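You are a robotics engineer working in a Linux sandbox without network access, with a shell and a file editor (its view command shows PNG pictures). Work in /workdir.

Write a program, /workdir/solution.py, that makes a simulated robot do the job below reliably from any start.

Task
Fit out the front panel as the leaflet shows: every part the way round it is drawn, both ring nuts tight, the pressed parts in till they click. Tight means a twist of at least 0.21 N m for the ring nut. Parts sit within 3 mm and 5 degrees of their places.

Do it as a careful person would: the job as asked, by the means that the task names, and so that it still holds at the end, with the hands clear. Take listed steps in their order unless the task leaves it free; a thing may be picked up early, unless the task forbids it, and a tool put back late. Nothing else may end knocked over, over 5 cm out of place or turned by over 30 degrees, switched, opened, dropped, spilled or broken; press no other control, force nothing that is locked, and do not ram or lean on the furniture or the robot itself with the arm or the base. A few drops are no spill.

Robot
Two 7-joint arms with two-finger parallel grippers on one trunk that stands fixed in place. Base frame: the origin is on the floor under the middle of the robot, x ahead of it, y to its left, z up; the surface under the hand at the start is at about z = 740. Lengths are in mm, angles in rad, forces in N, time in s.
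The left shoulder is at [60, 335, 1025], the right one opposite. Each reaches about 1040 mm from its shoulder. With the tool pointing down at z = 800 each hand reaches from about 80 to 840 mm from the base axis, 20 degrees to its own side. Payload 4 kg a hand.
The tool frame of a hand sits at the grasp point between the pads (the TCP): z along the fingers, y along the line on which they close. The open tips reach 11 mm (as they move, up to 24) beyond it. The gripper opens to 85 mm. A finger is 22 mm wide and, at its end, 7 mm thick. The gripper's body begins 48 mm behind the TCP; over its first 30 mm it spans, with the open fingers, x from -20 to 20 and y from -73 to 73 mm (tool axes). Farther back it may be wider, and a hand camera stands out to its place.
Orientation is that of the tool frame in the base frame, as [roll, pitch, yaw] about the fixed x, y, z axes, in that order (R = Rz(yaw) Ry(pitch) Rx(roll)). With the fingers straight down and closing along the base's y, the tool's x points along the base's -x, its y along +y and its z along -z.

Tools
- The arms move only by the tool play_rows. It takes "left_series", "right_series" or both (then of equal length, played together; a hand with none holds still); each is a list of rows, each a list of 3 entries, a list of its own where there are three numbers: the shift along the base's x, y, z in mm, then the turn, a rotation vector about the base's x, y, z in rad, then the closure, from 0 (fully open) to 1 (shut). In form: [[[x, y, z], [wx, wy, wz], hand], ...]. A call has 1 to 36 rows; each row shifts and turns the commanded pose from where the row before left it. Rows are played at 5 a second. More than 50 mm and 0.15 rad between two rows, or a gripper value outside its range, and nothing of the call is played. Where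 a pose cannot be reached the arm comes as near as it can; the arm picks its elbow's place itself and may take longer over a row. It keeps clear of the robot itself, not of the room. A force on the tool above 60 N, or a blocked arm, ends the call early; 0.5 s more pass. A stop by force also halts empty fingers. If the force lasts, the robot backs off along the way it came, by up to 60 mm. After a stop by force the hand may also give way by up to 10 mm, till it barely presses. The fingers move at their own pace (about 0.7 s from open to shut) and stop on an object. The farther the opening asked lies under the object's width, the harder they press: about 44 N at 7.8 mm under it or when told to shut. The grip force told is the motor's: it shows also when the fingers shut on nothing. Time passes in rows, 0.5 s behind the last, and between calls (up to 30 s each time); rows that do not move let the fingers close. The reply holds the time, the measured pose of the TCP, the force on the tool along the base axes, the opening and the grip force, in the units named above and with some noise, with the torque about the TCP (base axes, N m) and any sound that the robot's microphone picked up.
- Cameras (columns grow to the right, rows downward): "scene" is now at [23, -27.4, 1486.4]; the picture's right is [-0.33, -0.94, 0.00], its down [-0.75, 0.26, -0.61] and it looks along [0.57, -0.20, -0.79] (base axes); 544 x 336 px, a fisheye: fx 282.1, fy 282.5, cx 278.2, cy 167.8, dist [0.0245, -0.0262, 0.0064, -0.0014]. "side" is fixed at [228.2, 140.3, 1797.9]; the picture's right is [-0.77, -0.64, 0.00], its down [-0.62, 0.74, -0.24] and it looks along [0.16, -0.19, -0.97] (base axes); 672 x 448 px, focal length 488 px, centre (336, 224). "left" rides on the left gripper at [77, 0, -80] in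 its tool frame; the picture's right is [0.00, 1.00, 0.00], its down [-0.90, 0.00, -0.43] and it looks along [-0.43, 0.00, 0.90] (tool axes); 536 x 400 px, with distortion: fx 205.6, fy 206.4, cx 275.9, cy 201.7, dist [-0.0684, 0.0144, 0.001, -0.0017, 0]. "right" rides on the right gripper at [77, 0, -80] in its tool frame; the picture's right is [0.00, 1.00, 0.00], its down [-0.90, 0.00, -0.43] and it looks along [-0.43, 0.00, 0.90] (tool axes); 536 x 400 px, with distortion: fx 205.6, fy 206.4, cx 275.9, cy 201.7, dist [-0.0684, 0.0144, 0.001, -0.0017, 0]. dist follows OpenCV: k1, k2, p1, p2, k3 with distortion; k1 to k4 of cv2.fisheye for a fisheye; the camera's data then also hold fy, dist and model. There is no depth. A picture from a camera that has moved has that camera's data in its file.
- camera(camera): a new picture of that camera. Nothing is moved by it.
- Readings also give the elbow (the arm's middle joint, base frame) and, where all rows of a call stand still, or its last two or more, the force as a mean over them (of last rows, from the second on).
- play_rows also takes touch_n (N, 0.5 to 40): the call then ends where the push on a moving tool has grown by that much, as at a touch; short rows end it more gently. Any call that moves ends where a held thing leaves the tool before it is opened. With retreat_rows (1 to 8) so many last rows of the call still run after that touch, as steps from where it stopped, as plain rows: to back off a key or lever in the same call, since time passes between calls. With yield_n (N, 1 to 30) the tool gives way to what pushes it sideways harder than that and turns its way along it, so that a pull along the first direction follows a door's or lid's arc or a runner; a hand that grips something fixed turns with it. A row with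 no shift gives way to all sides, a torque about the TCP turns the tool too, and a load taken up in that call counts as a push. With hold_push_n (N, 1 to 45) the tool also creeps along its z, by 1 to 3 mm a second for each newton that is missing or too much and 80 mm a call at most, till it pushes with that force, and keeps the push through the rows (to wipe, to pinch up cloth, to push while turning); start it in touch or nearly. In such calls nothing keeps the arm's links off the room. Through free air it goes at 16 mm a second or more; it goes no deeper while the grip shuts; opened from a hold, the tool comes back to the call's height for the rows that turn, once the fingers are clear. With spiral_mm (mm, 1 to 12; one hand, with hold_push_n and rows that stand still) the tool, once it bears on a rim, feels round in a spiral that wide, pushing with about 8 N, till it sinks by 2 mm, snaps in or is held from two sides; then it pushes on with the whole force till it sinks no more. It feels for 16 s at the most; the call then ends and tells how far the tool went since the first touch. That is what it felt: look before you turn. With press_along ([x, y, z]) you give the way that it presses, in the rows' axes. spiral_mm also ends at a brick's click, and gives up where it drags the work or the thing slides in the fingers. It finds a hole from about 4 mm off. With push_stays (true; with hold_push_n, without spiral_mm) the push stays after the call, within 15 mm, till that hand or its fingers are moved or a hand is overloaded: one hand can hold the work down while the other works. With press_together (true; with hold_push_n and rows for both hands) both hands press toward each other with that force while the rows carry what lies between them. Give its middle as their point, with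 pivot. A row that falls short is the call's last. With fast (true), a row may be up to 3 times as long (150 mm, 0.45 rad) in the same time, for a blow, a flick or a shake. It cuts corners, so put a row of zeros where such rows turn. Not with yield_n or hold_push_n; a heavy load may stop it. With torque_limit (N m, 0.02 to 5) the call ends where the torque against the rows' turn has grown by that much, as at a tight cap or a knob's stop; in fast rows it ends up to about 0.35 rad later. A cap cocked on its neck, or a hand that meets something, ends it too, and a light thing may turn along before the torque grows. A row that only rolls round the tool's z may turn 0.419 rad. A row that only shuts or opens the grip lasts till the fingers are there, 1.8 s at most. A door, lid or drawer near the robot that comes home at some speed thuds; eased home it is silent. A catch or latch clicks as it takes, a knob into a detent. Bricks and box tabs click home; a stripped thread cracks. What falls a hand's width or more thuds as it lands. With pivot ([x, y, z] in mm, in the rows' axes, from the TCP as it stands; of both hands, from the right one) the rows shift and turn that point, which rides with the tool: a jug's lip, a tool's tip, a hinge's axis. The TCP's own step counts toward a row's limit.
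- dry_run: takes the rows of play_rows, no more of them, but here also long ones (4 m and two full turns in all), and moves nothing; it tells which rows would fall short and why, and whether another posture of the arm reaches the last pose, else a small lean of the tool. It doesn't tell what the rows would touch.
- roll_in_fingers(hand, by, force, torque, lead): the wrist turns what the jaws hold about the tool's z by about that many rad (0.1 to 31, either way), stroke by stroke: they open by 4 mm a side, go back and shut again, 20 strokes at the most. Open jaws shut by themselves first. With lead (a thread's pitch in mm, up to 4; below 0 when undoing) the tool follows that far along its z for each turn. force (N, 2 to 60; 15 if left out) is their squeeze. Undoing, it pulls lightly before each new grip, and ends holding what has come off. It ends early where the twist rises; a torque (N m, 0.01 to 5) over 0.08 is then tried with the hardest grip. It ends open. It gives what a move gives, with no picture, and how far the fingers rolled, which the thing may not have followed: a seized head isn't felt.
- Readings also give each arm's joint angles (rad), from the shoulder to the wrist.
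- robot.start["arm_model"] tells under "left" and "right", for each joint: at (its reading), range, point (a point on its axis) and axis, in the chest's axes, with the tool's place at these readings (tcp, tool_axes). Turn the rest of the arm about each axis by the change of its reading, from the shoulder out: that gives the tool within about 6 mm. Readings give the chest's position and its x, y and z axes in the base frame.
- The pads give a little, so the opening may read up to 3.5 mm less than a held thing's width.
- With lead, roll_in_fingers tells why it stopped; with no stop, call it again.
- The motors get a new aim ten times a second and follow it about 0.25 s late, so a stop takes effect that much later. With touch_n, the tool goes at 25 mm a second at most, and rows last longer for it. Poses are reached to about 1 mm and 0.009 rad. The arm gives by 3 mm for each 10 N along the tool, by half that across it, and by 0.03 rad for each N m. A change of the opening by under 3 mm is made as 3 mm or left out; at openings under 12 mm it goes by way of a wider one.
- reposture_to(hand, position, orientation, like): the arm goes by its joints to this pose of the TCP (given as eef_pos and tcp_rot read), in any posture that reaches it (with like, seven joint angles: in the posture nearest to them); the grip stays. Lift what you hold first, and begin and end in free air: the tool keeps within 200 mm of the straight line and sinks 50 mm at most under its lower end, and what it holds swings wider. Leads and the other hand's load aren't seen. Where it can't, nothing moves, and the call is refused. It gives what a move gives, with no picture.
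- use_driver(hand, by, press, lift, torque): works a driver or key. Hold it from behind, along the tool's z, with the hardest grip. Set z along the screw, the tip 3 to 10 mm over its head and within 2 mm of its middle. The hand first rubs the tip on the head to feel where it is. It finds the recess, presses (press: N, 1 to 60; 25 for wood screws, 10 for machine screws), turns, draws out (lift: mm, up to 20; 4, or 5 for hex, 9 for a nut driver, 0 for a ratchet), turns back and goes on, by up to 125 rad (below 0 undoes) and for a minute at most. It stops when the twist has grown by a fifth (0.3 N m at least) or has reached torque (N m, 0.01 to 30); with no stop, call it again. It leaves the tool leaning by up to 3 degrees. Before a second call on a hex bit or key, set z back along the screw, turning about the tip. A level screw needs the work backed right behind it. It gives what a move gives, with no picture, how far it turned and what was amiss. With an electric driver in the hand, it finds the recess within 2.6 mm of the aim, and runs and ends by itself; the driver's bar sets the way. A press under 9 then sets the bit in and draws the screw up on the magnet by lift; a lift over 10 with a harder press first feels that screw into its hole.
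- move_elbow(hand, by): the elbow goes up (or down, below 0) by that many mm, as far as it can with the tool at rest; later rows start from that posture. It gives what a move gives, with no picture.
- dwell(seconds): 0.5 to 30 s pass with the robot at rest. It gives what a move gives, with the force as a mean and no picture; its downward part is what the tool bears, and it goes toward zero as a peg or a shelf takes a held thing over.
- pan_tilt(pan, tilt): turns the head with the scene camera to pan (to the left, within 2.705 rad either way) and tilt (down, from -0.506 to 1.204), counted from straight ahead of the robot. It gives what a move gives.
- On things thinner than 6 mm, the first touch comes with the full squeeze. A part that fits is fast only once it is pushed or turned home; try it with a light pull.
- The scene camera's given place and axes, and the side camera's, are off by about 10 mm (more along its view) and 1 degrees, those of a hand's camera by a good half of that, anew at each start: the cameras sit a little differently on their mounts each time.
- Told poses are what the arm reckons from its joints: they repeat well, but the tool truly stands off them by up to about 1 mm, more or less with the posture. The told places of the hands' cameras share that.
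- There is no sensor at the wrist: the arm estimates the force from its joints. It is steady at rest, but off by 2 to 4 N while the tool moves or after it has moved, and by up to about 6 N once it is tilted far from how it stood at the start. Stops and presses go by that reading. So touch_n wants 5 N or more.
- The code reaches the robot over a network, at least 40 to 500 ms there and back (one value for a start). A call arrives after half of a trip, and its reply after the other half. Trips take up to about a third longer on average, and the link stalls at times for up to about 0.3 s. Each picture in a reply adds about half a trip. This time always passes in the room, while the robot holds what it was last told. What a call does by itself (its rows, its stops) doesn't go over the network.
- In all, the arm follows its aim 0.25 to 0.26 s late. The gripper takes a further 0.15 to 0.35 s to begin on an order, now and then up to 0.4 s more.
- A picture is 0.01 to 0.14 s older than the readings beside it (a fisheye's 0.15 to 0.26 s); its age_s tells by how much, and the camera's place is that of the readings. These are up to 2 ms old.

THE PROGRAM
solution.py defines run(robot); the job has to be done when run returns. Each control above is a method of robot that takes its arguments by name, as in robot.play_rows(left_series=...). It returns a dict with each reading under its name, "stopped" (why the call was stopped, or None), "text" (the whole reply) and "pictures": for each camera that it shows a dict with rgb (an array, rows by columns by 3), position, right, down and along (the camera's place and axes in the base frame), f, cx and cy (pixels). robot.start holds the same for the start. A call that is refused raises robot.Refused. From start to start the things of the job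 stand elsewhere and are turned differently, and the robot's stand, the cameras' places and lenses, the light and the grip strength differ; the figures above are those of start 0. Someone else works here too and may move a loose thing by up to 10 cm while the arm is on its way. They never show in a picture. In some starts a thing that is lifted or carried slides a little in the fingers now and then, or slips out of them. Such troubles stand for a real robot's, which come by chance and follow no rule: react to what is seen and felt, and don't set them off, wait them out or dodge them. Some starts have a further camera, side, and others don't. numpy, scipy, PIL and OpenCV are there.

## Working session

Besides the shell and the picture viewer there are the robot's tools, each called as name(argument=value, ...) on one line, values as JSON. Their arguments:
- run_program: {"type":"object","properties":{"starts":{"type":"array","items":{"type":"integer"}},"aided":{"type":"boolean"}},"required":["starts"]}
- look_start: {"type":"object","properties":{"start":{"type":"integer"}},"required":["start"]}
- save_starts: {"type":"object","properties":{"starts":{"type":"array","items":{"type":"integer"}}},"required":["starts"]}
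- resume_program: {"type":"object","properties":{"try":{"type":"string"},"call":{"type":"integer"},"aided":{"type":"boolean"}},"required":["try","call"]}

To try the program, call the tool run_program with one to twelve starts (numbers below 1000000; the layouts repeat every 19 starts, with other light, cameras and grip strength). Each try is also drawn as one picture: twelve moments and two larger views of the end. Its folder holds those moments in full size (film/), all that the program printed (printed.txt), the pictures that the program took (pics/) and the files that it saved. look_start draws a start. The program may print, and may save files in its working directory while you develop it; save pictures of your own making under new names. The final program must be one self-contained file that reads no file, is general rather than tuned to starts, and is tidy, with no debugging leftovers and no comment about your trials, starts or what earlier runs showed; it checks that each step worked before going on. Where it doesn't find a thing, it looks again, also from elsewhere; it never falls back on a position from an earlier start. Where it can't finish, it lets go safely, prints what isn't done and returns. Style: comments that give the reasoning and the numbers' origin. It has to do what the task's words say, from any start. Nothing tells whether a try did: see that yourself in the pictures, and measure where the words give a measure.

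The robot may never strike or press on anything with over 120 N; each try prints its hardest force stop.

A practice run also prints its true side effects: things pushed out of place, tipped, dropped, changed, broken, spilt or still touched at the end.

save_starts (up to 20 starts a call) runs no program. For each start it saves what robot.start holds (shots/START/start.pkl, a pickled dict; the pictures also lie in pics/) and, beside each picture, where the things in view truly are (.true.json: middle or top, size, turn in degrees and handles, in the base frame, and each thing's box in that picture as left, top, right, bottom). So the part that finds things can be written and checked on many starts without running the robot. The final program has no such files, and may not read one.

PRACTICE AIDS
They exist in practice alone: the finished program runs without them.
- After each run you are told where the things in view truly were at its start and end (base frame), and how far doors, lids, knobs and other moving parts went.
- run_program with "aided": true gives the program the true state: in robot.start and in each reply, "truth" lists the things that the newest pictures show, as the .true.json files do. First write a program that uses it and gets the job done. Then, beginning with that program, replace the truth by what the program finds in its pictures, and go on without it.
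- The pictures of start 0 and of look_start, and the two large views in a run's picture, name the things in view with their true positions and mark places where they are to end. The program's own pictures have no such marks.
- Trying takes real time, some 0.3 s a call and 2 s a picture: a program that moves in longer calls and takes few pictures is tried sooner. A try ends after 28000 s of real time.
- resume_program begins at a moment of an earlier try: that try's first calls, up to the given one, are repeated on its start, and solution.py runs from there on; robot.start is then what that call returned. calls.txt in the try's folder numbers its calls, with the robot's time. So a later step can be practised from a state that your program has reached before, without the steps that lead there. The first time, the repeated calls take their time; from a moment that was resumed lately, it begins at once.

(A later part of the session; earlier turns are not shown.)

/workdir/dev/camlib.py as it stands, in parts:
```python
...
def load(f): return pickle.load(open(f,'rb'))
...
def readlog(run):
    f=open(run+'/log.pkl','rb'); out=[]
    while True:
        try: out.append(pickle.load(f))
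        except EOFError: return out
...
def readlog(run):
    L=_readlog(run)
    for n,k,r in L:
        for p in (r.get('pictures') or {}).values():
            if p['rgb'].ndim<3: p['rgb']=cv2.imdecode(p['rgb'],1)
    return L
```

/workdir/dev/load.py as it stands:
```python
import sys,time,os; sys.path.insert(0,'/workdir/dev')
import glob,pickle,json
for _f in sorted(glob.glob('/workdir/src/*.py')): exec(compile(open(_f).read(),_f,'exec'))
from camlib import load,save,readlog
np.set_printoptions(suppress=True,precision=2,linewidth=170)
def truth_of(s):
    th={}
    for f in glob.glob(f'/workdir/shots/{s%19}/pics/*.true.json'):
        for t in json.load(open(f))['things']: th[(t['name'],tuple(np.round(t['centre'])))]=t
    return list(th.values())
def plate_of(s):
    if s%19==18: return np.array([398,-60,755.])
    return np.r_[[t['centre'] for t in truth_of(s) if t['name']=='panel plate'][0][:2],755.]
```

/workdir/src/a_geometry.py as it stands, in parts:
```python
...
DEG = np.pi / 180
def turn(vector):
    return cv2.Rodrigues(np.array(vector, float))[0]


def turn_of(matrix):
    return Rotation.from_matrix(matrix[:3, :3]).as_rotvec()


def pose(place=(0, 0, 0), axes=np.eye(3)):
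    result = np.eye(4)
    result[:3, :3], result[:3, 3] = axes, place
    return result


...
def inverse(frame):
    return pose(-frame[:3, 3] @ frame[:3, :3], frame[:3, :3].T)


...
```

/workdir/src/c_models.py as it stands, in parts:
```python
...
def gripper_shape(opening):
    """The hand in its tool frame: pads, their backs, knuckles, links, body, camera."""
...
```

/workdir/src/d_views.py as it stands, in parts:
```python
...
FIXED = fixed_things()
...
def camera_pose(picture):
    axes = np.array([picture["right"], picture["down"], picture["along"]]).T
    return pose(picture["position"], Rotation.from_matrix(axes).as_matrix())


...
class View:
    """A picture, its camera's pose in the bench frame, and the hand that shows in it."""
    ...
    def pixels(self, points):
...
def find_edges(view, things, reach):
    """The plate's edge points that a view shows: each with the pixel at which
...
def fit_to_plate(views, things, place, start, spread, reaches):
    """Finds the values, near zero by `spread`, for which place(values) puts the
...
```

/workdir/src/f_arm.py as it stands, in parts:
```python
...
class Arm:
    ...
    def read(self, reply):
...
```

run_program(starts=[0,1,3,5,6,8,9,12,13,15,17,18], aided=true)

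```text
start 0: the program ran to its end; ended at 288 s after 164 calls; force stops 0; side effects: none; picture: runs/012_start0/film.png
truly, at the start (base frame, mm): black insulating ring middle [420.0, -222.0, 759.0], turned 2.0 degrees; red insulating ring middle [416.0, -282.0, 759.0], turned 170.0 degrees; vent louvre middle [574.0, 99.0, 765.0], turned -73.0 degrees; current meter middle [345.0, 145.0, 768.0], turned 104.0 degrees; rocker switch middle [514.0, 215.0, 762.0], turned -132.0 degrees; green lamp middle [435.0, 311.0, 746.0], turned -137.0 degrees; yellow lamp middle [547.0, -160.0, 761.0], turned -4.0 degrees; dust cap middle [351.0, 38.0, 763.0], turned -108.0 degrees; dust cap middle [385.0, 274.0, 748.0], turned 86.0 degrees; white scale ring middle [583.0, -205.0, 759.0], turned -90.0 degrees; blue scale ring middle [568.0, -294.0, 759.0], turned 149.0 degrees; pointer knob middle [553.0, -411.0, 748.0], turned -43.0 degrees; pointer knob middle [457.0, 47.0, 763.0], turned -61.0 degrees; ring nut middle [423.0, -345.0, 760.0], turned -90.0 degrees; ring nut middle [503.0, -345.0, 760.0], turned -90.0 degrees; panel plate middle [498.0, -60.0, 783.0], turned -90.0 degrees
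truly, at the end (base frame, mm): black insulating ring middle [420.0, -222.0, 759.0], turned 2.0 degrees; red insulating ring middle [416.0, -282.0, 759.0], turned 170.0 degrees; vent louvre middle [574.0, 99.0, 765.0], turned -73.0 degrees; current meter middle [345.0, 145.0, 768.0], turned 104.0 degrees; rocker switch middle [514.0, 215.0, 762.0], turned -132.0 degrees; green lamp middle [435.0, 311.0, 746.0], turned -137.0 degrees; yellow lamp middle [547.0, -160.0, 761.0], turned -4.0 degrees; dust cap middle [351.0, 38.0, 763.0], turned -108.0 degrees; dust cap middle [385.0, 274.0, 748.0], turned 86.0 degrees; white scale ring middle [583.0, -205.0, 759.0], turned -90.0 degrees; blue scale ring middle [568.0, -294.0, 759.0], turned 149.0 degrees; pointer knob middle [553.0, -411.0, 748.0], turned -43.0 degrees; pointer knob middle [457.0, 47.0, 763.0], turned -61.0 degrees; ring nut middle [423.0, -345.0, 760.0], turned -90.0 degrees; ring nut middle [503.0, -345.0, 760.0], turned -90.0 degrees
coarse [500. -50. 755.]
right 6 [497.58 -59.67 754.49] [0.   0.   0.01] [-0.06  0.79  2.43] [-8.73  0.88 -0.09] t 73.2
t None 8
left 6 [498.33 -59.75 754.89] [0.   0.   0.87] [-6.61  7.46  1.04] [-11.3    2.9    0.62] t 214.0
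t None 15

start 1: the program ran to its end; ended at 252 s after 167 calls; force stops 0; side effects: none; picture: runs/012_start1/film.png
truly, at the start (base frame, mm): black insulating ring middle [423.0, -105.0, 759.0], turned -90.0 degrees; red insulating ring middle [423.0, -175.0, 759.0], turned -90.0 degrees; vent louvre middle [574.0, 262.0, 765.0], turned 88.0 degrees; current meter middle [511.0, 393.0, 754.0], turned -179.0 degrees; rocker switch middle [455.0, 229.0, 762.0], turned 155.0 degrees; green lamp middle [370.0, 378.0, 746.0], turned 48.0 degrees; yellow lamp middle [463.0, -85.0, 761.0], turned 51.0 degrees; dust cap middle [386.0, 385.0, 748.0], turned 147.0 degrees; dust cap middle [327.0, 46.0, 763.0], turned -18.0 degrees; white scale ring middle [567.0, -115.0, 759.0], turned 163.0 degrees; blue scale ring middle [571.0, -188.0, 759.0], turned -4.0 degrees; pointer knob middle [386.0, -111.0, 763.0], turned -89.0 degrees; pointer knob middle [411.0, -58.0, 763.0], turned 70.0 degrees; ring nut middle [423.0, -245.0, 760.0], turned -90.0 degrees; ring nut middle [503.0, -245.0, 760.0], turned -90.0 degrees; panel plate middle [498.0, 40.0, 783.0], turned -90.0 degrees
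truly, at the end (base frame, mm): black insulating ring middle [423.0, -105.0, 759.0], turned -90.0 degrees; red insulating ring middle [423.0, -175.0, 759.0], turned -90.0 degrees; vent louvre middle [574.0, 262.0, 765.0], turned 88.0 degrees; current meter middle [511.0, 393.0, 754.0], turned -179.0 degrees; rocker switch middle [455.0, 229.0, 762.0], turned 155.0 degrees; green lamp middle [370.0, 378.0, 746.0], turned 48.0 degrees; yellow lamp middle [463.0, -85.0, 761.0], turned 51.0 degrees; dust cap middle [386.0, 385.0, 748.0], turned 147.0 degrees; dust cap middle [327.0, 46.0, 763.0], turned -18.0 degrees; white scale ring middle [567.0, -115.0, 759.0], turned 163.0 degrees; blue scale ring middle [571.0, -188.0, 759.0], turned -4.0 degrees; pointer knob middle [386.0, -111.0, 763.0], turned -89.0 degrees; pointer knob middle [411.0, -58.0, 763.0], turned 70.0 degrees; ring nut middle [423.0, -245.0, 760.0], turned -90.0 degrees; ring nut middle [503.0, -245.0, 760.0], turned -90.0 degrees
coarse [510.  25. 755.]
right 6 [498.33  40.04 754.89] [ 0.    0.   -0.01] [6.25 1.8  6.95] [-1.69 -1.11 -1.18] t 74.4
t None 9
left 6 [497.99  40.58 754.99] [0.   0.   0.19] [ 0.58  4.25 -6.46] [10.91 -0.43  1.74] t 196.8
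t None 15

start 3: the program ran to its end; ended at 273 s after 163 calls; force stops 0; side effects: none; picture: runs/012_start3/film.png
truly, at the start (base frame, mm): black insulating ring middle [373.0, -55.0, 759.0], turned -90.0 degrees; red insulating ring middle [373.0, -125.0, 759.0], turned -90.0 degrees; vent louvre middle [509.0, 355.0, 765.0], turned -102.0 degrees; current meter middle [438.0, 255.0, 770.0], turned -90.0 degrees; rocker switch middle [484.0, 220.0, 762.0], turned 38.0 degrees; green lamp middle [416.0, 408.0, 761.0], turned 122.0 degrees; yellow lamp middle [295.0, 396.0, 761.0], turned -53.0 degrees; dust cap middle [478.0, 185.0, 763.0], turned -75.0 degrees; dust cap middle [370.0, 433.0, 748.0], turned 47.0 degrees; white scale ring middle [533.0, -55.0, 759.0], turned -90.0 degrees; blue scale ring middle [526.0, -109.0, 759.0], turned -100.0 degrees; pointer knob middle [329.0, -280.0, 748.0], turned -11.0 degrees; pointer knob middle [326.0, -89.0, 763.0], turned 155.0 degrees; ring nut middle [373.0, -195.0, 760.0], turned -90.0 degrees; ring nut middle [453.0, -195.0, 760.0], turned -90.0 degrees; panel plate middle [448.0, 90.0, 783.0], turned -90.0 degrees
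truly, at the end (base frame, mm): black insulating ring middle [373.0, -55.0, 759.0], turned -90.0 degrees; red insulating ring middle [373.0, -125.0, 759.0], turned -90.0 degrees; vent louvre middle [509.0, 355.0, 765.0], turned -102.0 degrees; current meter middle [438.0, 255.0, 770.0], turned -90.0 degrees; rocker switch middle [484.0, 220.0, 762.0], turned 38.0 degrees; green lamp middle [416.0, 408.0, 761.0], turned 122.0 degrees; yellow lamp middle [295.0, 396.0, 761.0], turned -53.0 degrees; dust cap middle [478.0, 185.0, 763.0], turned -75.0 degrees; dust cap middle [370.0, 433.0, 748.0], turned 47.0 degrees; white scale ring middle [533.0, -55.0, 759.0], turned -90.0 degrees; blue scale ring middle [526.0, -109.0, 759.0], turned -100.0 degrees; pointer knob middle [329.0, -280.0, 748.0], turned -11.0 degrees; pointer knob middle [326.0, -89.0, 763.0], turned 155.0 degrees; ring nut middle [373.0, -195.0, 760.0], turned -90.0 degrees; ring nut middle [453.0, -195.0, 760.0], turned -90.0 degrees
coarse [465. 100. 755.]
right 6 [447.51  90.59 754.99] [ 0.    0.   -0.26] [4.79 7.49 8.64] [-1.55 -0.43  0.98] t 74.0
t None 8
left 6 [447.89  89.94 754.99] [ 0.    0.   -0.32] [-0.64  9.74  4.38] [ 0.78 -7.59 -4.71] t 207.9
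t None 15

start 5: the program ran to its end; ended at 262 s after 163 calls; force stops 0; side effects: none; picture: runs/012_start5/film.png
truly, at the start (base frame, mm): black insulating ring middle [388.0, -73.0, 759.0], turned 88.0 degrees; red insulating ring middle [373.0, -125.0, 759.0], turned -90.0 degrees; vent louvre middle [525.0, 280.0, 765.0], turned -90.0 degrees; current meter middle [411.0, 200.0, 768.0], turned -133.0 degrees; rocker switch middle [286.0, 249.0, 762.0], turned -56.0 degrees; green lamp middle [426.0, 382.0, 761.0], turned -159.0 degrees; yellow lamp middle [380.0, 424.0, 746.0], turned -144.0 degrees; dust cap middle [472.0, 346.0, 763.0], turned -71.0 degrees; dust cap middle [280.0, 425.0, 748.0], turned -71.0 degrees; white scale ring middle [533.0, -55.0, 759.0], turned -90.0 degrees; blue scale ring middle [533.0, -125.0, 759.0], turned -90.0 degrees; pointer knob middle [564.0, -200.0, 763.0], turned -179.0 degrees; pointer knob middle [288.0, -166.0, 763.0], turned 13.0 degrees; ring nut middle [390.0, -213.0, 760.0], turned 77.0 degrees; ring nut middle [453.0, -195.0, 760.0], turned -90.0 degrees; panel plate middle [448.0, 90.0, 783.0], turned -90.0 degrees
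truly, at the end (base frame, mm): black insulating ring middle [388.0, -73.0, 759.0], turned 88.0 degrees; red insulating ring middle [373.0, -125.0, 759.0], turned -90.0 degrees; vent louvre middle [525.0, 280.0, 765.0], turned -90.0 degrees; current meter middle [411.0, 200.0, 768.0], turned -133.0 degrees; rocker switch middle [286.0, 249.0, 762.0], turned -56.0 degrees; green lamp middle [426.0, 382.0, 761.0], turned -159.0 degrees; yellow lamp middle [380.0, 424.0, 746.0], turned -144.0 degrees; dust cap middle [472.0, 346.0, 763.0], turned -71.0 degrees; dust cap middle [280.0, 425.0, 748.0], turned -71.0 degrees; white scale ring middle [533.0, -55.0, 759.0], turned -90.0 degrees; blue scale ring middle [533.0, -125.0, 759.0], turned -90.0 degrees; pointer knob middle [564.0, -200.0, 763.0], turned -179.0 degrees; pointer knob middle [288.0, -166.0, 763.0], turned 13.0 degrees; ring nut middle [390.0, -213.0, 760.0], turned 77.0 degrees; ring nut middle [453.0, -195.0, 760.0], turned -90.0 degrees
coarse [470.  80. 755.]
right 6 [447.85  90.28 754.99] [ 0.    0.   -0.12] [ 4.51 -7.45 -0.59] [-6.47 -7.78 -5.2 ] t 71.8
t None 8
left 6 [447.89  89.47 754.89] [0.   0.   0.22] [1.2  6.88 8.01] [-5.5   0.54  0.36] t 200.9
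t None 15

start 6: the program ran to its end; ended at 260 s after 162 calls; force stops 0; side effects: none; picture: runs/012_start6/film.png
truly, at the start (base frame, mm): black insulating ring middle [365.0, -267.0, 759.0], turned 87.0 degrees; red insulating ring middle [373.0, -325.0, 759.0], turned -90.0 degrees; vent louvre middle [509.0, 198.0, 765.0], turned -120.0 degrees; current meter middle [407.0, 245.0, 753.0], turned 83.0 degrees; rocker switch middle [294.0, 245.0, 747.0], turned 82.0 degrees; green lamp middle [477.0, -223.0, 761.0], turned 14.0 degrees; yellow lamp middle [445.0, 13.0, 761.0], turned -143.0 degrees; dust cap middle [309.0, -136.0, 763.0], turned -52.0 degrees; dust cap middle [344.0, -2.0, 763.0], turned -98.0 degrees; white scale ring middle [533.0, -255.0, 759.0], turned -90.0 degrees; blue scale ring middle [516.0, -341.0, 759.0], turned -126.0 degrees; pointer knob middle [473.0, -484.0, 748.0], turned 131.0 degrees; pointer knob middle [301.0, -77.0, 763.0], turned -18.0 degrees; ring nut middle [373.0, -395.0, 760.0], turned -90.0 degrees; ring nut middle [453.0, -395.0, 760.0], turned -90.0 degrees; panel plate middle [448.0, -110.0, 783.0], turned -90.0 degrees
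truly, at the end (base frame, mm): black insulating ring middle [365.0, -267.0, 759.0], turned 87.0 degrees; red insulating ring middle [373.0, -325.0, 759.0], turned -90.0 degrees; vent louvre middle [509.0, 198.0, 765.0], turned -120.0 degrees; current meter middle [407.0, 245.0, 753.0], turned 83.0 degrees; rocker switch middle [294.0, 245.0, 747.0], turned 82.0 degrees; green lamp middle [477.0, -223.0, 761.0], turned 14.0 degrees; yellow lamp middle [445.0, 13.0, 761.0], turned -143.0 degrees; dust cap middle [309.0, -136.0, 763.0], turned -52.0 degrees; dust cap middle [344.0, -2.0, 763.0], turned -98.0 degrees; white scale ring middle [533.0, -255.0, 759.0], turned -90.0 degrees; blue scale ring middle [516.0, -341.0, 759.0], turned -126.0 degrees; pointer knob middle [473.0, -484.0, 748.0], turned 131.0 degrees; pointer knob middle [301.0, -77.0, 763.0], turned -18.0 degrees; ring nut middle [373.0, -395.0, 760.0], turned -90.0 degrees; ring nut middle [453.0, -395.0, 760.0], turned -90.0 degrees
coarse [ 470. -105.  755.]
right 6 [ 448.07 -109.68  754.89] [ 0.    0.   -0.27] [-3.71  3.33 -1.98] [ 0.4  11.57  5.26] t 69.4
t None 8
left 6 [ 447.51 -109.67  754.39] [ 0.    0.   -0.22] [ 4.85 -2.56 -2.32] [-9.55  8.09 -0.67] t 196.4
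t None 15

start 8: the program ran to its end; ended at 294 s after 177 calls; force stops 0; side effects: none; picture: runs/012_start8/film.png
truly, at the start (base frame, mm): black insulating ring middle [473.0, -155.0, 759.0], turned -90.0 degrees; red insulating ring middle [473.0, -225.0, 759.0], turned -90.0 degrees; vent louvre middle [615.0, 137.0, 765.0], turned 107.0 degrees; current meter middle [413.0, 327.0, 762.0], turned 65.0 degrees; rocker switch middle [516.0, 329.0, 752.0], turned 106.0 degrees; green lamp middle [395.0, 23.0, 761.0], turned -163.0 degrees; yellow lamp middle [543.0, -120.0, 761.0], turned -12.0 degrees; dust cap middle [570.0, 321.0, 751.0], turned 140.0 degrees; dust cap middle [387.0, 67.0, 763.0], turned 140.0 degrees; white scale ring middle [633.0, -155.0, 759.0], turned -90.0 degrees; blue scale ring middle [653.0, -232.0, 759.0], turned 100.0 degrees; pointer knob middle [399.0, -267.0, 763.0], turned 34.0 degrees; pointer knob middle [584.0, -360.0, 748.0], turned 167.0 degrees; ring nut middle [473.0, -307.0, 760.0], turned -134.0 degrees; ring nut middle [567.0, -313.0, 760.0], turned -176.0 degrees; panel plate middle [548.0, -10.0, 783.0], turned -90.0 degrees
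truly, at the end (base frame, mm): black insulating ring middle [473.0, -155.0, 759.0], turned -90.0 degrees; red insulating ring middle [473.0, -225.0, 759.0], turned -90.0 degrees; vent louvre middle [615.0, 137.0, 765.0], turned 107.0 degrees; current meter middle [413.0, 327.0, 762.0], turned 65.0 degrees; rocker switch middle [516.0, 329.0, 752.0], turned 106.0 degrees; green lamp middle [395.0, 23.0, 761.0], turned -163.0 degrees; yellow lamp middle [543.0, -120.0, 761.0], turned -12.0 degrees; dust cap middle [570.0, 321.0, 751.0], turned 140.0 degrees; dust cap middle [387.0, 67.0, 763.0], turned 140.0 degrees; white scale ring middle [633.0, -155.0, 759.0], turned -90.0 degrees; blue scale ring middle [653.0, -232.0, 759.0], turned 100.0 degrees; pointer knob middle [399.0, -267.0, 763.0], turned 34.0 degrees; pointer knob middle [584.0, -360.0, 748.0], turned 167.0 degrees; ring nut middle [473.0, -307.0, 760.0], turned -134.0 degrees; ring nut middle [567.0, -313.0, 760.0], turned -176.0 degrees
coarse [560.   0. 755.]
right 6 [548.44 -10.08 755.09] [0.   0.   0.68] [-9.26 -4.27 -1.97] [-0.52  3.96  6.43] t 79.5
t None 9
left 6 [548.53 -10.16 755.09] [0.   0.   0.13] [-5.2   2.62  4.45] [-6.82  3.49  4.03] t 232.5
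t None 15

start 9: the program ran to its end; ended at 309 s after 175 calls; force stops 0; side effects: none; picture: runs/012_start9/film.png
truly, at the start (base frame, mm): black insulating ring middle [375.0, -119.0, 759.0], turned -102.0 degrees; red insulating ring middle [373.0, -175.0, 759.0], turned -90.0 degrees; vent louvre middle [515.0, 357.0, 765.0], turned -7.0 degrees; current meter middle [357.0, 408.0, 753.0], turned -29.0 degrees; rocker switch middle [319.0, 322.0, 762.0], turned 12.0 degrees; green lamp middle [282.0, -132.0, 761.0], turned -23.0 degrees; yellow lamp middle [291.0, 388.0, 746.0], turned 15.0 degrees; dust cap middle [482.0, 215.0, 763.0], turned -4.0 degrees; dust cap middle [265.0, 238.0, 763.0], turned -172.0 degrees; white scale ring middle [533.0, -105.0, 759.0], turned -90.0 degrees; blue scale ring middle [533.0, -175.0, 759.0], turned -90.0 degrees; pointer knob middle [491.0, 165.0, 763.0], turned -174.0 degrees; pointer knob middle [406.0, -317.0, 748.0], turned 141.0 degrees; ring nut middle [367.0, -260.0, 760.0], turned -45.0 degrees; ring nut middle [453.0, -245.0, 760.0], turned -90.0 degrees; panel plate middle [448.0, 40.0, 783.0], turned -90.0 degrees
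truly, at the end (base frame, mm): black insulating ring middle [453.0, -154.0, 759.0], turned -104.0 degrees; red insulating ring middle [373.0, -175.0, 759.0], turned -90.0 degrees; vent louvre middle [515.0, 357.0, 765.0], turned -7.0 degrees; current meter middle [357.0, 408.0, 753.0], turned -29.0 degrees; rocker switch middle [319.0, 322.0, 762.0], turned 12.0 degrees; green lamp middle [282.0, -132.0, 761.0], turned -23.0 degrees; yellow lamp middle [291.0, 388.0, 746.0], turned 15.0 degrees; dust cap middle [482.0, 215.0, 763.0], turned -4.0 degrees; dust cap middle [265.0, 238.0, 763.0], turned -172.0 degrees; white scale ring middle [533.0, -105.0, 759.0], turned -90.0 degrees; blue scale ring middle [533.0, -175.0, 759.0], turned -90.0 degrees; pointer knob middle [491.0, 165.0, 763.0], turned -174.0 degrees; pointer knob middle [406.0, -317.0, 748.0], turned 141.0 degrees; ring nut middle [367.0, -260.0, 760.0], turned -45.0 degrees; ring nut middle [453.0, -245.0, 760.0], turned -90.0 degrees
coarse [440.  40. 755.]
right 6 [448.08  40.13 754.99] [ 0.    0.   -0.23] [-6.32 -2.45  1.6 ] [2.39 9.5  3.87] t 79.5
t None 8
left 6 [447.7   40.21 754.69] [ 0.    0.   -0.31] [-2.92 -4.49  2.5 ] [-3.34 14.31  7.1 ] t 221.4
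t None 16

start 12: the program ran to its end; ended at 250 s after 168 calls; force stops 0; side effects: none; picture: runs/012_start12/film.png
truly, at the start (base frame, mm): black insulating ring middle [373.0, -55.0, 759.0], turned -90.0 degrees; red insulating ring middle [373.0, -125.0, 759.0], turned -90.0 degrees; vent louvre middle [561.0, 277.0, 765.0], turned 78.0 degrees; current meter middle [370.0, 428.0, 761.0], turned 87.0 degrees; rocker switch middle [280.0, 129.0, 762.0], turned -145.0 degrees; green lamp middle [394.0, 196.0, 761.0], turned -107.0 degrees; yellow lamp middle [307.0, 175.0, 761.0], turned -75.0 degrees; dust cap middle [316.0, 424.0, 748.0], turned 96.0 degrees; dust cap middle [333.0, 257.0, 763.0], turned -12.0 degrees; white scale ring middle [536.0, -37.0, 759.0], turned 77.0 degrees; blue scale ring middle [554.0, -138.0, 759.0], turned -146.0 degrees; pointer knob middle [568.0, -259.0, 748.0], turned -44.0 degrees; pointer knob middle [333.0, -207.0, 763.0], turned -175.0 degrees; ring nut middle [373.0, -195.0, 760.0], turned -90.0 degrees; ring nut middle [453.0, -195.0, 760.0], turned -90.0 degrees; panel plate middle [448.0, 90.0, 783.0], turned -90.0 degrees
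truly, at the end (base frame, mm): black insulating ring middle [373.0, -55.0, 759.0], turned -90.0 degrees; red insulating ring middle [373.0, -125.0, 759.0], turned -90.0 degrees; vent louvre middle [561.0, 277.0, 765.0], turned 78.0 degrees; current meter middle [370.0, 428.0, 761.0], turned 87.0 degrees; rocker switch middle [280.0, 129.0, 762.0], turned -145.0 degrees; green lamp middle [394.0, 196.0, 761.0], turned -107.0 degrees; yellow lamp middle [307.0, 175.0, 761.0], turned -75.0 degrees; dust cap middle [316.0, 424.0, 748.0], turned 96.0 degrees; dust cap middle [333.0, 257.0, 763.0], turned -12.0 degrees; white scale ring middle [536.0, -37.0, 759.0], turned 77.0 degrees; blue scale ring middle [554.0, -138.0, 759.0], turned -146.0 degrees; pointer knob middle [568.0, -259.0, 748.0], turned -44.0 degrees; pointer knob middle [333.0, -207.0, 763.0], turned -175.0 degrees; ring nut middle [373.0, -195.0, 760.0], turned -90.0 degrees; ring nut middle [453.0, -195.0, 760.0], turned -90.0 degrees
coarse [440. 100. 755.]
right 6 [447.53  89.71 754.99] [ 0.    0.   -0.25] [ 4.91 -2.5  11.69] [ 2.21  5.88 -1.52] t 73.7
t None 8
left 6 [447.89  90.36 754.89] [ 0.    0.   -0.02] [1.31 5.24 0.69] [ 5.37 -0.49  0.41] t 189.7
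t None 15

start 13: the program ran to its end; ended at 263 s after 164 calls; force stops 0; side effects: none; picture: runs/012_start13/film.png
truly, at the start (base frame, mm): black insulating ring middle [423.0, -155.0, 759.0], turned -90.0 degrees; red insulating ring middle [423.0, -225.0, 759.0], turned -90.0 degrees; vent louvre middle [609.0, 173.0, 765.0], turned -109.0 degrees; current meter middle [488.0, 332.0, 761.0], turned -77.0 degrees; rocker switch middle [342.0, 52.0, 762.0], turned 170.0 degrees; green lamp middle [395.0, -109.0, 761.0], turned 75.0 degrees; yellow lamp middle [537.0, 268.0, 761.0], turned 105.0 degrees; dust cap middle [341.0, 261.0, 763.0], turned -39.0 degrees; dust cap middle [419.0, 326.0, 748.0], turned 106.0 degrees; white scale ring middle [565.0, -137.0, 759.0], turned -56.0 degrees; blue scale ring middle [583.0, -225.0, 759.0], turned -90.0 degrees; pointer knob middle [351.0, -62.0, 763.0], turned -51.0 degrees; pointer knob middle [328.0, -123.0, 763.0], turned 57.0 degrees; ring nut middle [423.0, -295.0, 760.0], turned -90.0 degrees; ring nut middle [503.0, -295.0, 760.0], turned -90.0 degrees; panel plate middle [498.0, -10.0, 783.0], turned -90.0 degrees
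truly, at the end (base frame, mm): black insulating ring middle [423.0, -155.0, 759.0], turned -90.0 degrees; red insulating ring middle [423.0, -225.0, 759.0], turned -90.0 degrees; vent louvre middle [609.0, 173.0, 765.0], turned -109.0 degrees; current meter middle [488.0, 332.0, 761.0], turned -77.0 degrees; rocker switch middle [342.0, 52.0, 762.0], turned 170.0 degrees; green lamp middle [395.0, -109.0, 761.0], turned 75.0 degrees; yellow lamp middle [537.0, 268.0, 761.0], turned 105.0 degrees; dust cap middle [341.0, 261.0, 763.0], turned -39.0 degrees; dust cap middle [419.0, 326.0, 748.0], turned 106.0 degrees; white scale ring middle [565.0, -137.0, 759.0], turned -56.0 degrees; blue scale ring middle [583.0, -225.0, 759.0], turned -90.0 degrees; pointer knob middle [351.0, -62.0, 763.0], turned -51.0 degrees; pointer knob middle [328.0, -123.0, 763.0], turned 57.0 degrees; ring nut middle [423.0, -295.0, 760.0], turned -90.0 degrees; ring nut middle [503.0, -295.0, 760.0], turned -90.0 degrees
coarse [500.   0. 755.]
right 6 [497.78  -9.71 754.69] [0.  0.  0.2] [-0.66 -1.84 -1.31] [-0.98 -0.58 -0.99] t 71.5
t None 8
left 6 [497.25 -10.22 754.49] [0.   0.   0.37] [ -0.69  -3.28 -14.04] [-7.11 -0.32 -0.25] t 199.9
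t None 15

start 15: the program ran to its end; ended at 366 s after 175 calls; force stops 0; side effects: none; picture: runs/012_start15/film.png
truly, at the start (base frame, mm): black insulating ring middle [323.0, -55.0, 759.0], turned -90.0 degrees; red insulating ring middle [340.0, -138.0, 759.0], turned 158.0 degrees; vent louvre middle [479.0, 359.0, 765.0], turned -152.0 degrees; current meter middle [245.0, 14.0, 768.0], turned 108.0 degrees; rocker switch middle [371.0, 389.0, 762.0], turned 48.0 degrees; green lamp middle [222.0, 254.0, 761.0], turned -128.0 degrees; yellow lamp middle [213.0, 84.0, 761.0], turned -91.0 degrees; dust cap middle [229.0, 200.0, 763.0], turned -49.0 degrees; dust cap middle [261.0, 275.0, 763.0], turned 121.0 degrees; white scale ring middle [483.0, -55.0, 759.0], turned -90.0 degrees; blue scale ring middle [483.0, -125.0, 759.0], turned -90.0 degrees; pointer knob middle [263.0, -208.0, 763.0], turned 44.0 degrees; pointer knob middle [470.0, -173.0, 763.0], turned 166.0 degrees; ring nut middle [323.0, -195.0, 760.0], turned -90.0 degrees; ring nut middle [403.0, -195.0, 760.0], turned -90.0 degrees; panel plate middle [398.0, 90.0, 783.0], turned -90.0 degrees
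truly, at the end (base frame, mm): black insulating ring middle [323.0, -55.0, 759.0], turned -90.0 degrees; red insulating ring middle [340.0, -138.0, 759.0], turned 158.0 degrees; vent louvre middle [479.0, 359.0, 765.0], turned -152.0 degrees; current meter middle [245.0, 14.0, 768.0], turned 108.0 degrees; rocker switch middle [371.0, 389.0, 762.0], turned 48.0 degrees; green lamp middle [222.0, 254.0, 761.0], turned -128.0 degrees; yellow lamp middle [213.0, 84.0, 761.0], turned -91.0 degrees; dust cap middle [229.0, 200.0, 763.0], turned -49.0 degrees; dust cap middle [261.0, 275.0, 763.0], turned 121.0 degrees; white scale ring middle [483.0, -55.0, 759.0], turned -90.0 degrees; blue scale ring middle [483.0, -125.0, 759.0], turned -90.0 degrees; pointer knob middle [263.0, -208.0, 763.0], turned 44.0 degrees; pointer knob middle [470.0, -173.0, 763.0], turned 166.0 degrees; ring nut middle [323.0, -195.0, 760.0], turned -90.0 degrees; ring nut middle [403.0, -195.0, 760.0], turned -90.0 degrees
coarse [380.  80. 755.]
right 6 [397.57  90.43 754.69] [0.   0.   0.88] [0.09 5.11 0.03] [-3.62  0.75  2.08] t 87.4
t None 9
left 6 [397.85  90.31 754.69] [ 0.    0.   -0.02] [-5.34 -4.07  3.29] [-1.65 -6.17 -1.28] t 272.2
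t None 16

start 17: the program ran to its end; ended at 310 s after 163 calls; force stops 0; side effects: none; picture: runs/012_start17/film.png
truly, at the start (base frame, mm): black insulating ring middle [475.0, -168.0, 759.0], turned 71.0 degrees; red insulating ring middle [473.0, -225.0, 759.0], turned -90.0 degrees; vent louvre middle [638.0, 216.0, 765.0], turned 5.0 degrees; current meter middle [404.0, 304.0, 768.0], turned 82.0 degrees; rocker switch middle [475.0, 364.0, 747.0], turned 50.0 degrees; green lamp middle [515.0, 325.0, 746.0], turned 156.0 degrees; yellow lamp middle [409.0, 81.0, 761.0], turned 9.0 degrees; dust cap middle [585.0, 302.0, 763.0], turned 81.0 degrees; dust cap middle [589.0, 129.0, 763.0], turned 126.0 degrees; white scale ring middle [633.0, -155.0, 759.0], turned -90.0 degrees; blue scale ring middle [633.0, -225.0, 759.0], turned -90.0 degrees; pointer knob middle [428.0, -122.0, 763.0], turned 28.0 degrees; pointer knob middle [678.0, -257.0, 763.0], turned -21.0 degrees; ring nut middle [464.0, -309.0, 760.0], turned -64.0 degrees; ring nut middle [545.0, -314.0, 760.0], turned 43.0 degrees; panel plate middle [548.0, -10.0, 783.0], turned -90.0 degrees
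truly, at the end (base frame, mm): black insulating ring middle [475.0, -168.0, 759.0], turned 71.0 degrees; red insulating ring middle [473.0, -225.0, 759.0], turned -90.0 degrees; vent louvre middle [638.0, 216.0, 765.0], turned 5.0 degrees; current meter middle [404.0, 304.0, 768.0], turned 82.0 degrees; rocker switch middle [475.0, 364.0, 747.0], turned 50.0 degrees; green lamp middle [515.0, 325.0, 746.0], turned 156.0 degrees; yellow lamp middle [409.0, 81.0, 761.0], turned 9.0 degrees; dust cap middle [585.0, 302.0, 763.0], turned 81.0 degrees; dust cap middle [589.0, 129.0, 763.0], turned 126.0 degrees; white scale ring middle [633.0, -155.0, 759.0], turned -90.0 degrees; blue scale ring middle [633.0, -225.0, 759.0], turned -90.0 degrees; pointer knob middle [428.0, -122.0, 763.0], turned 28.0 degrees; pointer knob middle [678.0, -257.0, 763.0], turned -21.0 degrees; ring nut middle [464.0, -309.0, 760.0], turned -64.0 degrees; ring nut middle [545.0, -314.0, 760.0], turned 43.0 degrees
coarse [515. -15. 755.]
right 6 [548.33  -8.97 755.89] [0.   0.   0.22] [ 3.12  1.37 -3.47] [-1.05 -5.43 -4.97] t 77.2
t None 8
left 6 [547.41  -9.92 754.89] [ 0.    0.   -0.35] [  2.05  -4.88 -12.21] [-8.45  0.31 -0.37] t 234.5
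t None 15

start 18: the program ran to its end; ended at 265 s after 178 calls; force stops 0; side effects: none; picture: runs/012_start18/film.png
truly, at the start (base frame, mm): black insulating ring middle [323.0, -205.0, 759.0], turned -90.0 degrees; red insulating ring middle [323.0, -275.0, 759.0], turned -90.0 degrees; vent louvre middle [520.0, 191.0, 765.0], turned -86.0 degrees; current meter middle [380.0, 277.0, 762.0], turned -39.0 degrees; rocker switch middle [379.0, 218.0, 762.0], turned -156.0 degrees; green lamp middle [228.0, 155.0, 761.0], turned 25.0 degrees; yellow lamp middle [231.0, -141.0, 761.0], turned -163.0 degrees; dust cap middle [264.0, 203.0, 763.0], turned 38.0 degrees; dust cap middle [389.0, 149.0, 763.0], turned -87.0 degrees; white scale ring middle [483.0, -205.0, 759.0], turned -90.0 degrees; blue scale ring middle [483.0, -275.0, 759.0], turned -90.0 degrees; pointer knob middle [279.0, 59.0, 763.0], turned -101.0 degrees; pointer knob middle [397.0, -414.0, 748.0], turned -107.0 degrees; ring nut middle [341.0, -344.0, 760.0], turned -145.0 degrees; ring nut middle [403.0, -345.0, 760.0], turned -90.0 degrees; leaflet middle [664.0, -60.0, 888.0], turned -90.0 degrees
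truly, at the end (base frame, mm): black insulating ring middle [323.0, -205.0, 759.0], turned -90.0 degrees; red insulating ring middle [323.0, -275.0, 759.0], turned -90.0 degrees; vent louvre middle [520.0, 191.0, 765.0], turned -86.0 degrees; current meter middle [380.0, 277.0, 762.0], turned -39.0 degrees; rocker switch middle [379.0, 218.0, 762.0], turned -156.0 degrees; green lamp middle [228.0, 155.0, 761.0], turned 25.0 degrees; yellow lamp middle [231.0, -141.0, 761.0], turned -163.0 degrees; dust cap middle [264.0, 203.0, 763.0], turned 38.0 degrees; dust cap middle [389.0, 149.0, 763.0], turned -87.0 degrees; white scale ring middle [483.0, -205.0, 759.0], turned -90.0 degrees; blue scale ring middle [483.0, -275.0, 759.0], turned -90.0 degrees; pointer knob middle [279.0, 59.0, 763.0], turned -101.0 degrees; pointer knob middle [397.0, -414.0, 748.0], turned -107.0 degrees; ring nut middle [341.0, -344.0, 760.0], turned -145.0 degrees; ring nut middle [403.0, -345.0, 760.0], turned -90.0 degrees
coarse [405. -40. 755.]
right 6 [398.16 -60.13 754.89] [0.   0.   0.07] [-5.39  1.97 12.44] [-10.37   3.96   2.36] t 63.4
t None 8
left 6 [398.11 -59.76 754.59] [ 0.    0.   -0.67] [ 1.1  -6.51  5.67] [ 1.41 -1.22 -3.86] t 194.0
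t None 16
```

```bash
cd /workdir; cat >> dev/load.py <<'E'
def dataset(run):
    """list of dict(side,tag,picture,told,opening,truth,...) and calibrations"""
    L=readlog(run); out=[]; cal={}; last=None
    for n,k,r in L:
        if 'left_eef_pos' in r: last=r
        if n=='camera' and k['camera']!='scene':
            h=k['camera']; out.append(dict(side=h,tag='cal',picture=r['pictures'][h],truth=r.get('truth'),opening=last[h+'_grip_width'],told=pose(last[h+'_eef_pos'],Rotation.from_euler('xyz',last[h+'_tcp_rot']).as_matrix())))
        if n=='note' and k=='view': out[-1].update(tag=r['tag'],name=r.get('name_'),spot=r.get('spot'))
        if n=='note' and k=='cal': cal[r['side']]=(r['bench'],r['mount'])
    return out,cal
def view_of(d,bench,mount):
    return View(d['picture'],inverse(bench)@camera_pose(d['picture'])@mount,[(gripper_shape(d['opening']),inverse(bench)@d['told'])])
RUNS={int(r.split('start')[1]):r for r in sorted(glob.glob('/workdir/runs/01[12]_start*'))}
E
cat > dev/t9.py <<'E'
exec(open('dev/load.py').read())
CAL={}
for s,run in sorted(RUNS.items()):
    D,cal=dataset(run)
    for h in('left','right'):
        first,mount=cal[h]; ds=[d for d in D if d['side']==h and d['tag']!='close']; views=[view_of(d,first,mount) for d in ds]; st={}
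        def place(v):
            st['b']=b=first@pose(v[:3],turn(Z*v[3])); st['m']=m=pose(v[4:7],turn(v[7:]))
            for w,d in zip(views,ds): w.frame=inverse(b)@camera_pose(d['picture'])@m
        spread=np.array([30,30,.01,.04,6,6,6,.011,.011,.011]); t=time.time()
        v,c=fit_to_plate(views,FIXED,place,np.r_[0,0,0,0,mount[:3,3],turn_of(mount)],spread,(4,3,2,2))
        E=[find_edges(w,FIXED,2) for w in views]
        print(s,h[0],st['b'][:3,3]-plate_of(s),'yaw %.2f -> %.2f'%(turn_of(first)[2]/DEG,turn_of(st['b'])[2]/DEG),v[4:7],v[7:]*1000,[len(e[0]) for e in E],np.array([np.median(abs(((w.pixels(p)-q)*a).sum(1))) if len(p) else 0 for w,(p,q,a) in zip(views,E)]).round(1))
        CAL[s,h]=(st['b'],st['m'])
pickle.dump(CAL,open('dev/cal.pkl','wb'))
E
OMP_NUM_THREADS=1 python dev/t9.py
```

```text
0 l [ 0.19  0.27 -0.11] yaw 0.87 -> 0.03 [-5.95  7.34  0.99] [-11.47  -4.06  13.45] [319, 286, 305, 314, 305, 285, 50, 35, 0, 14, 209] [0.2 0.2 0.1 0.1 0.1 0.2 0.1 0.1 0.  0.1 0.2]
0 r [-0.42  0.34 -0.51] yaw 0.01 -> 0.03 [-0.21  0.78  2.44] [-8.73  1.69 -0.31] [317, 285, 313, 308, 315, 290, 50, 49, 0, 30, 222] [0.1 0.1 0.1 0.2 0.1 0.2 0.2 0.1 0.  0.1 0.1]
1 l [ 0.01  0.61 -0.01] yaw 0.19 -> 0.08 [ 0.71  4.4  -6.45] [11.57 -1.47  3.43] [318, 288, 317, 301, 315, 296, 59, 51, 0, 21, 236] [0.2 0.2 0.2 0.2 0.1 0.2 0.1 0.1 0.  0.1 0.3]
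1 r [ 0.31  0.02 -0.11] yaw -0.01 -> 0.03 [6.36 1.81 6.92] [-1.64 -1.46 -2.1 ] [305, 285, 297, 318, 311, 284, 39, 43, 0, 29, 220] [0.3 0.3 0.3 0.3 0.2 0.2 1.2 0.1 0.  0.1 0.3]
2 l [ 0.15 -0.19 -0.31] yaw -0.14 -> -0.00 [ -1.27   0.96 -10.71] [ 3.5   5.87 -2.15] [319, 301, 314, 304, 317, 304, 160, 161, 0, 15, 157] [0.2 0.3 0.2 0.3 0.2 0.3 0.2 0.4 0.  0.4 0.4]
2 r [-0.13 -0.5  -0.41] yaw 0.49 -> -0.16 [ 4.61 -2.49  1.02] [ 0.36  1.05 12.72] [318, 290, 316, 307, 313, 291, 175, 0, 0, 0, 0] [0.2 0.3 0.2 0.3 0.2 0.2 0.2 0.  0.  0.  0. ]
3 l [-0.07 -0.16 -0.01] yaw -0.32 -> -0.01 [-0.62  9.76  4.39] [  0.89  -6.13 -10.14] [319, 285, 296, 318, 317, 297, 50, 33, 0, 8, 230] [0.2 0.2 0.2 0.2 0.2 0.3 0.3 0.2 0.  0.1 0.3]
3 r [-0.46  0.46 -0.01] yaw -0.26 -> 0.09 [4.72 7.76 8.65] [-0.07  1.51 -4.79] [319, 275, 297, 308, 314, 289, 41, 40, 0, 18, 208] [0.3 0.3 0.2 0.2 0.2 0.3 0.6 0.6 0.  0.1 0.2]
5 l [-0.07 -0.42 -0.11] yaw 0.22 -> -0.07 [1.13 6.74 7.94] [-6.29 -0.57  5.34] [316, 272, 296, 302, 314, 287, 48, 37, 0, 16, 207] [0.2 0.2 0.2 0.2 0.1 0.2 0.5 0.1 0.  0.4 0.2]
5 r [-0.21  0.2  -0.01] yaw -0.12 -> 0.05 [ 4.6  -7.35 -0.62] [-5.92 -7.73 -8.  ] [308, 290, 298, 311, 311, 297, 57, 57, 0, 35, 228] [0.3 0.3 0.3 0.3 0.3 0.3 0.3 0.3 0.  0.2 0.4]
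6 l [-0.5   0.25 -0.61] yaw -0.22 -> 0.02 [ 4.69 -2.39 -2.33] [-8.66  9.95 -4.65] [317, 290, 302, 311, 314, 302, 58, 44, 0, 34, 241] [0.1 0.3 0.1 0.2 0.2 0.2 0.2 0.1 0.  0.9 0.2]
6 r [ 0.07  0.19 -0.11] yaw -0.27 -> 0.03 [-3.44  3.41 -2.04] [ 0.63 11.68 -0.36] [316, 283, 300, 310, 314, 300, 52, 54, 0, 38, 244] [0.2 0.3 0.2 0.3 0.2 0.2 0.3 0.4 0.  0.1 0.2]
8 l [ 0.5  -0.15  0.09] yaw 0.13 -> -0.00 [-4.79  2.59  4.43] [-6.93  1.09  5.6 ] [317, 288, 299, 313, 315, 297, 50, 24, 0, 18, 217] [0.3 0.2 0.2 0.3 0.3 0.3 0.2 0.3 0.  0.7 0.4]
8 r [0.3  0.02 0.09] yaw 0.68 -> 0.05 [-8.07 -4.3  -2.13] [-0.49 -3.8  15.02] [317, 291, 314, 310, 316, 300, 56, 64, 0, 53, 254] [0.3 0.3 0.3 0.3 0.3 0.3 0.3 0.2 0.  0.2 0.3]
9 l [-0.29  0.25 -0.31] yaw -0.31 -> 0.04 [-3.11 -4.73  2.48] [-4.56 16.52  1.41] [319, 293, 312, 298, 310, 289, 56, 41, 0, 21, 234] [0.2 0.2 0.2 0.2 0.2 0.2 0.1 0.2 0.  0.2 0.3]
9 r [ 0.07  0.17 -0.01] yaw -0.23 -> 0.04 [-6.29 -2.37  1.58] [ 2.63 10.51 -0.87] [318, 289, 316, 317, 309, 293, 48, 55, 0, 29, 232] [0.2 0.2 0.2 0.3 0.2 0.2 0.3 0.2 0.  0.1 0.2]
12 l [-0.11  0.37 -0.11] yaw -0.02 -> 0.04 [1.46 5.26 0.7 ] [ 5.51 -0.86 -0.91] [319, 293, 316, 312, 303, 286, 53, 48, 0, 21, 243] [0.3 0.2 0.2 0.2 0.2 0.2 0.4 0.3 0.  0.1 0.2]
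12 r [-0.45 -0.28 -0.01] yaw -0.25 -> 0.05 [ 4.63 -2.22 11.71] [ 3.77  8.25 -5.73] [317, 286, 316, 309, 309, 287, 47, 39, 0, 19, 209] [0.2 0.3 0.2 0.3 0.3 0.3 0.4 0.7 0.  0.2 0.3]
13 l [-0.84 -0.2  -0.51] yaw 0.37 -> -0.10 [ -0.17  -3.18 -14.04] [-6.64 -4.33  7.07] [319, 301, 316, 311, 316, 306, 63, 63, 0, 11, 234] [0.2 0.3 0.2 0.2 0.1 0.2 0.2 0.7 0.  0.3 0.4]
13 r [-0.27  0.29 -0.31] yaw 0.20 -> 0.05 [-0.39 -1.87 -1.33] [-1.09 -2.43  1.29] [317, 289, 317, 306, 316, 293, 50, 58, 0, 44, 245] [0.2 0.2 0.2 0.3 0.2 0.3 0.2 0.1 0.  0.3 0.2]
15 l [-0.18  0.37 -0.31] yaw -0.02 -> 0.06 [-5.37 -4.03  3.23] [-1.66 -5.69 -2.77] [317, 293, 312, 302, 309, 268, 137, 218, 104, 29, 179] [0.3 0.3 0.2 0.3 0.2 0.3 0.2 0.5 0.4 0.2 0.5]
15 r [-0.27  0.16 -0.31] yaw 0.88 -> -0.01 [0.71 5.09 0.03] [-3.76 -6.12 16.07] [314, 292, 315, 317, 291, 288, 162, 0, 0, 0, 0] [0.2 0.1 0.2 0.2 0.1 0.2 0.2 0.  0.  0.  0. ]
17 l [-0.63  0.27 -0.11] yaw -0.35 -> -0.06 [  1.32  -4.88 -12.31] [-8.59  4.56 -4.3 ] [318, 289, 302, 290, 300, 270, 64, 65, 0, 39, 232] [0.3 0.3 0.2 0.2 0.3 0.3 0.1 0.6 0.  1.1 0.5]
17 r [0.32 0.93 0.89] yaw 0.22 -> 0.09 [ 3.44  1.51 -3.48] [-0.35 -7.55 -2.94] [303, 288, 304, 310, 279, 265, 43, 58, 0, 38, 228] [0.2 0.2 0.2 0.3 0.2 0.3 0.3 0.4 0.  0.6 0.3]
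18 l [ 0.33  0.15 -0.41] yaw -0.67 -> 0.01 [ 0.39 -6.55  5.68] [  1.25   4.56 -14.22] [318, 297, 302, 310, 313, 302, 190, 0, 0, 0, 0] [0.3 0.3 0.3 0.3 0.2 0.4 0.4 0.  0.  0.  0. ]
18 r [ 0.11 -0.15 -0.11] yaw 0.07 -> 0.05 [-5.08  2.35 12.49] [-8.53  2.43  2.3 ] [320, 271, 309, 304, 316, 283, 43, 126, 127, 25, 173] [0.3 0.4 0.3 0.3 0.2 0.3 0.5 0.2 0.2 0.1 0.3]
```

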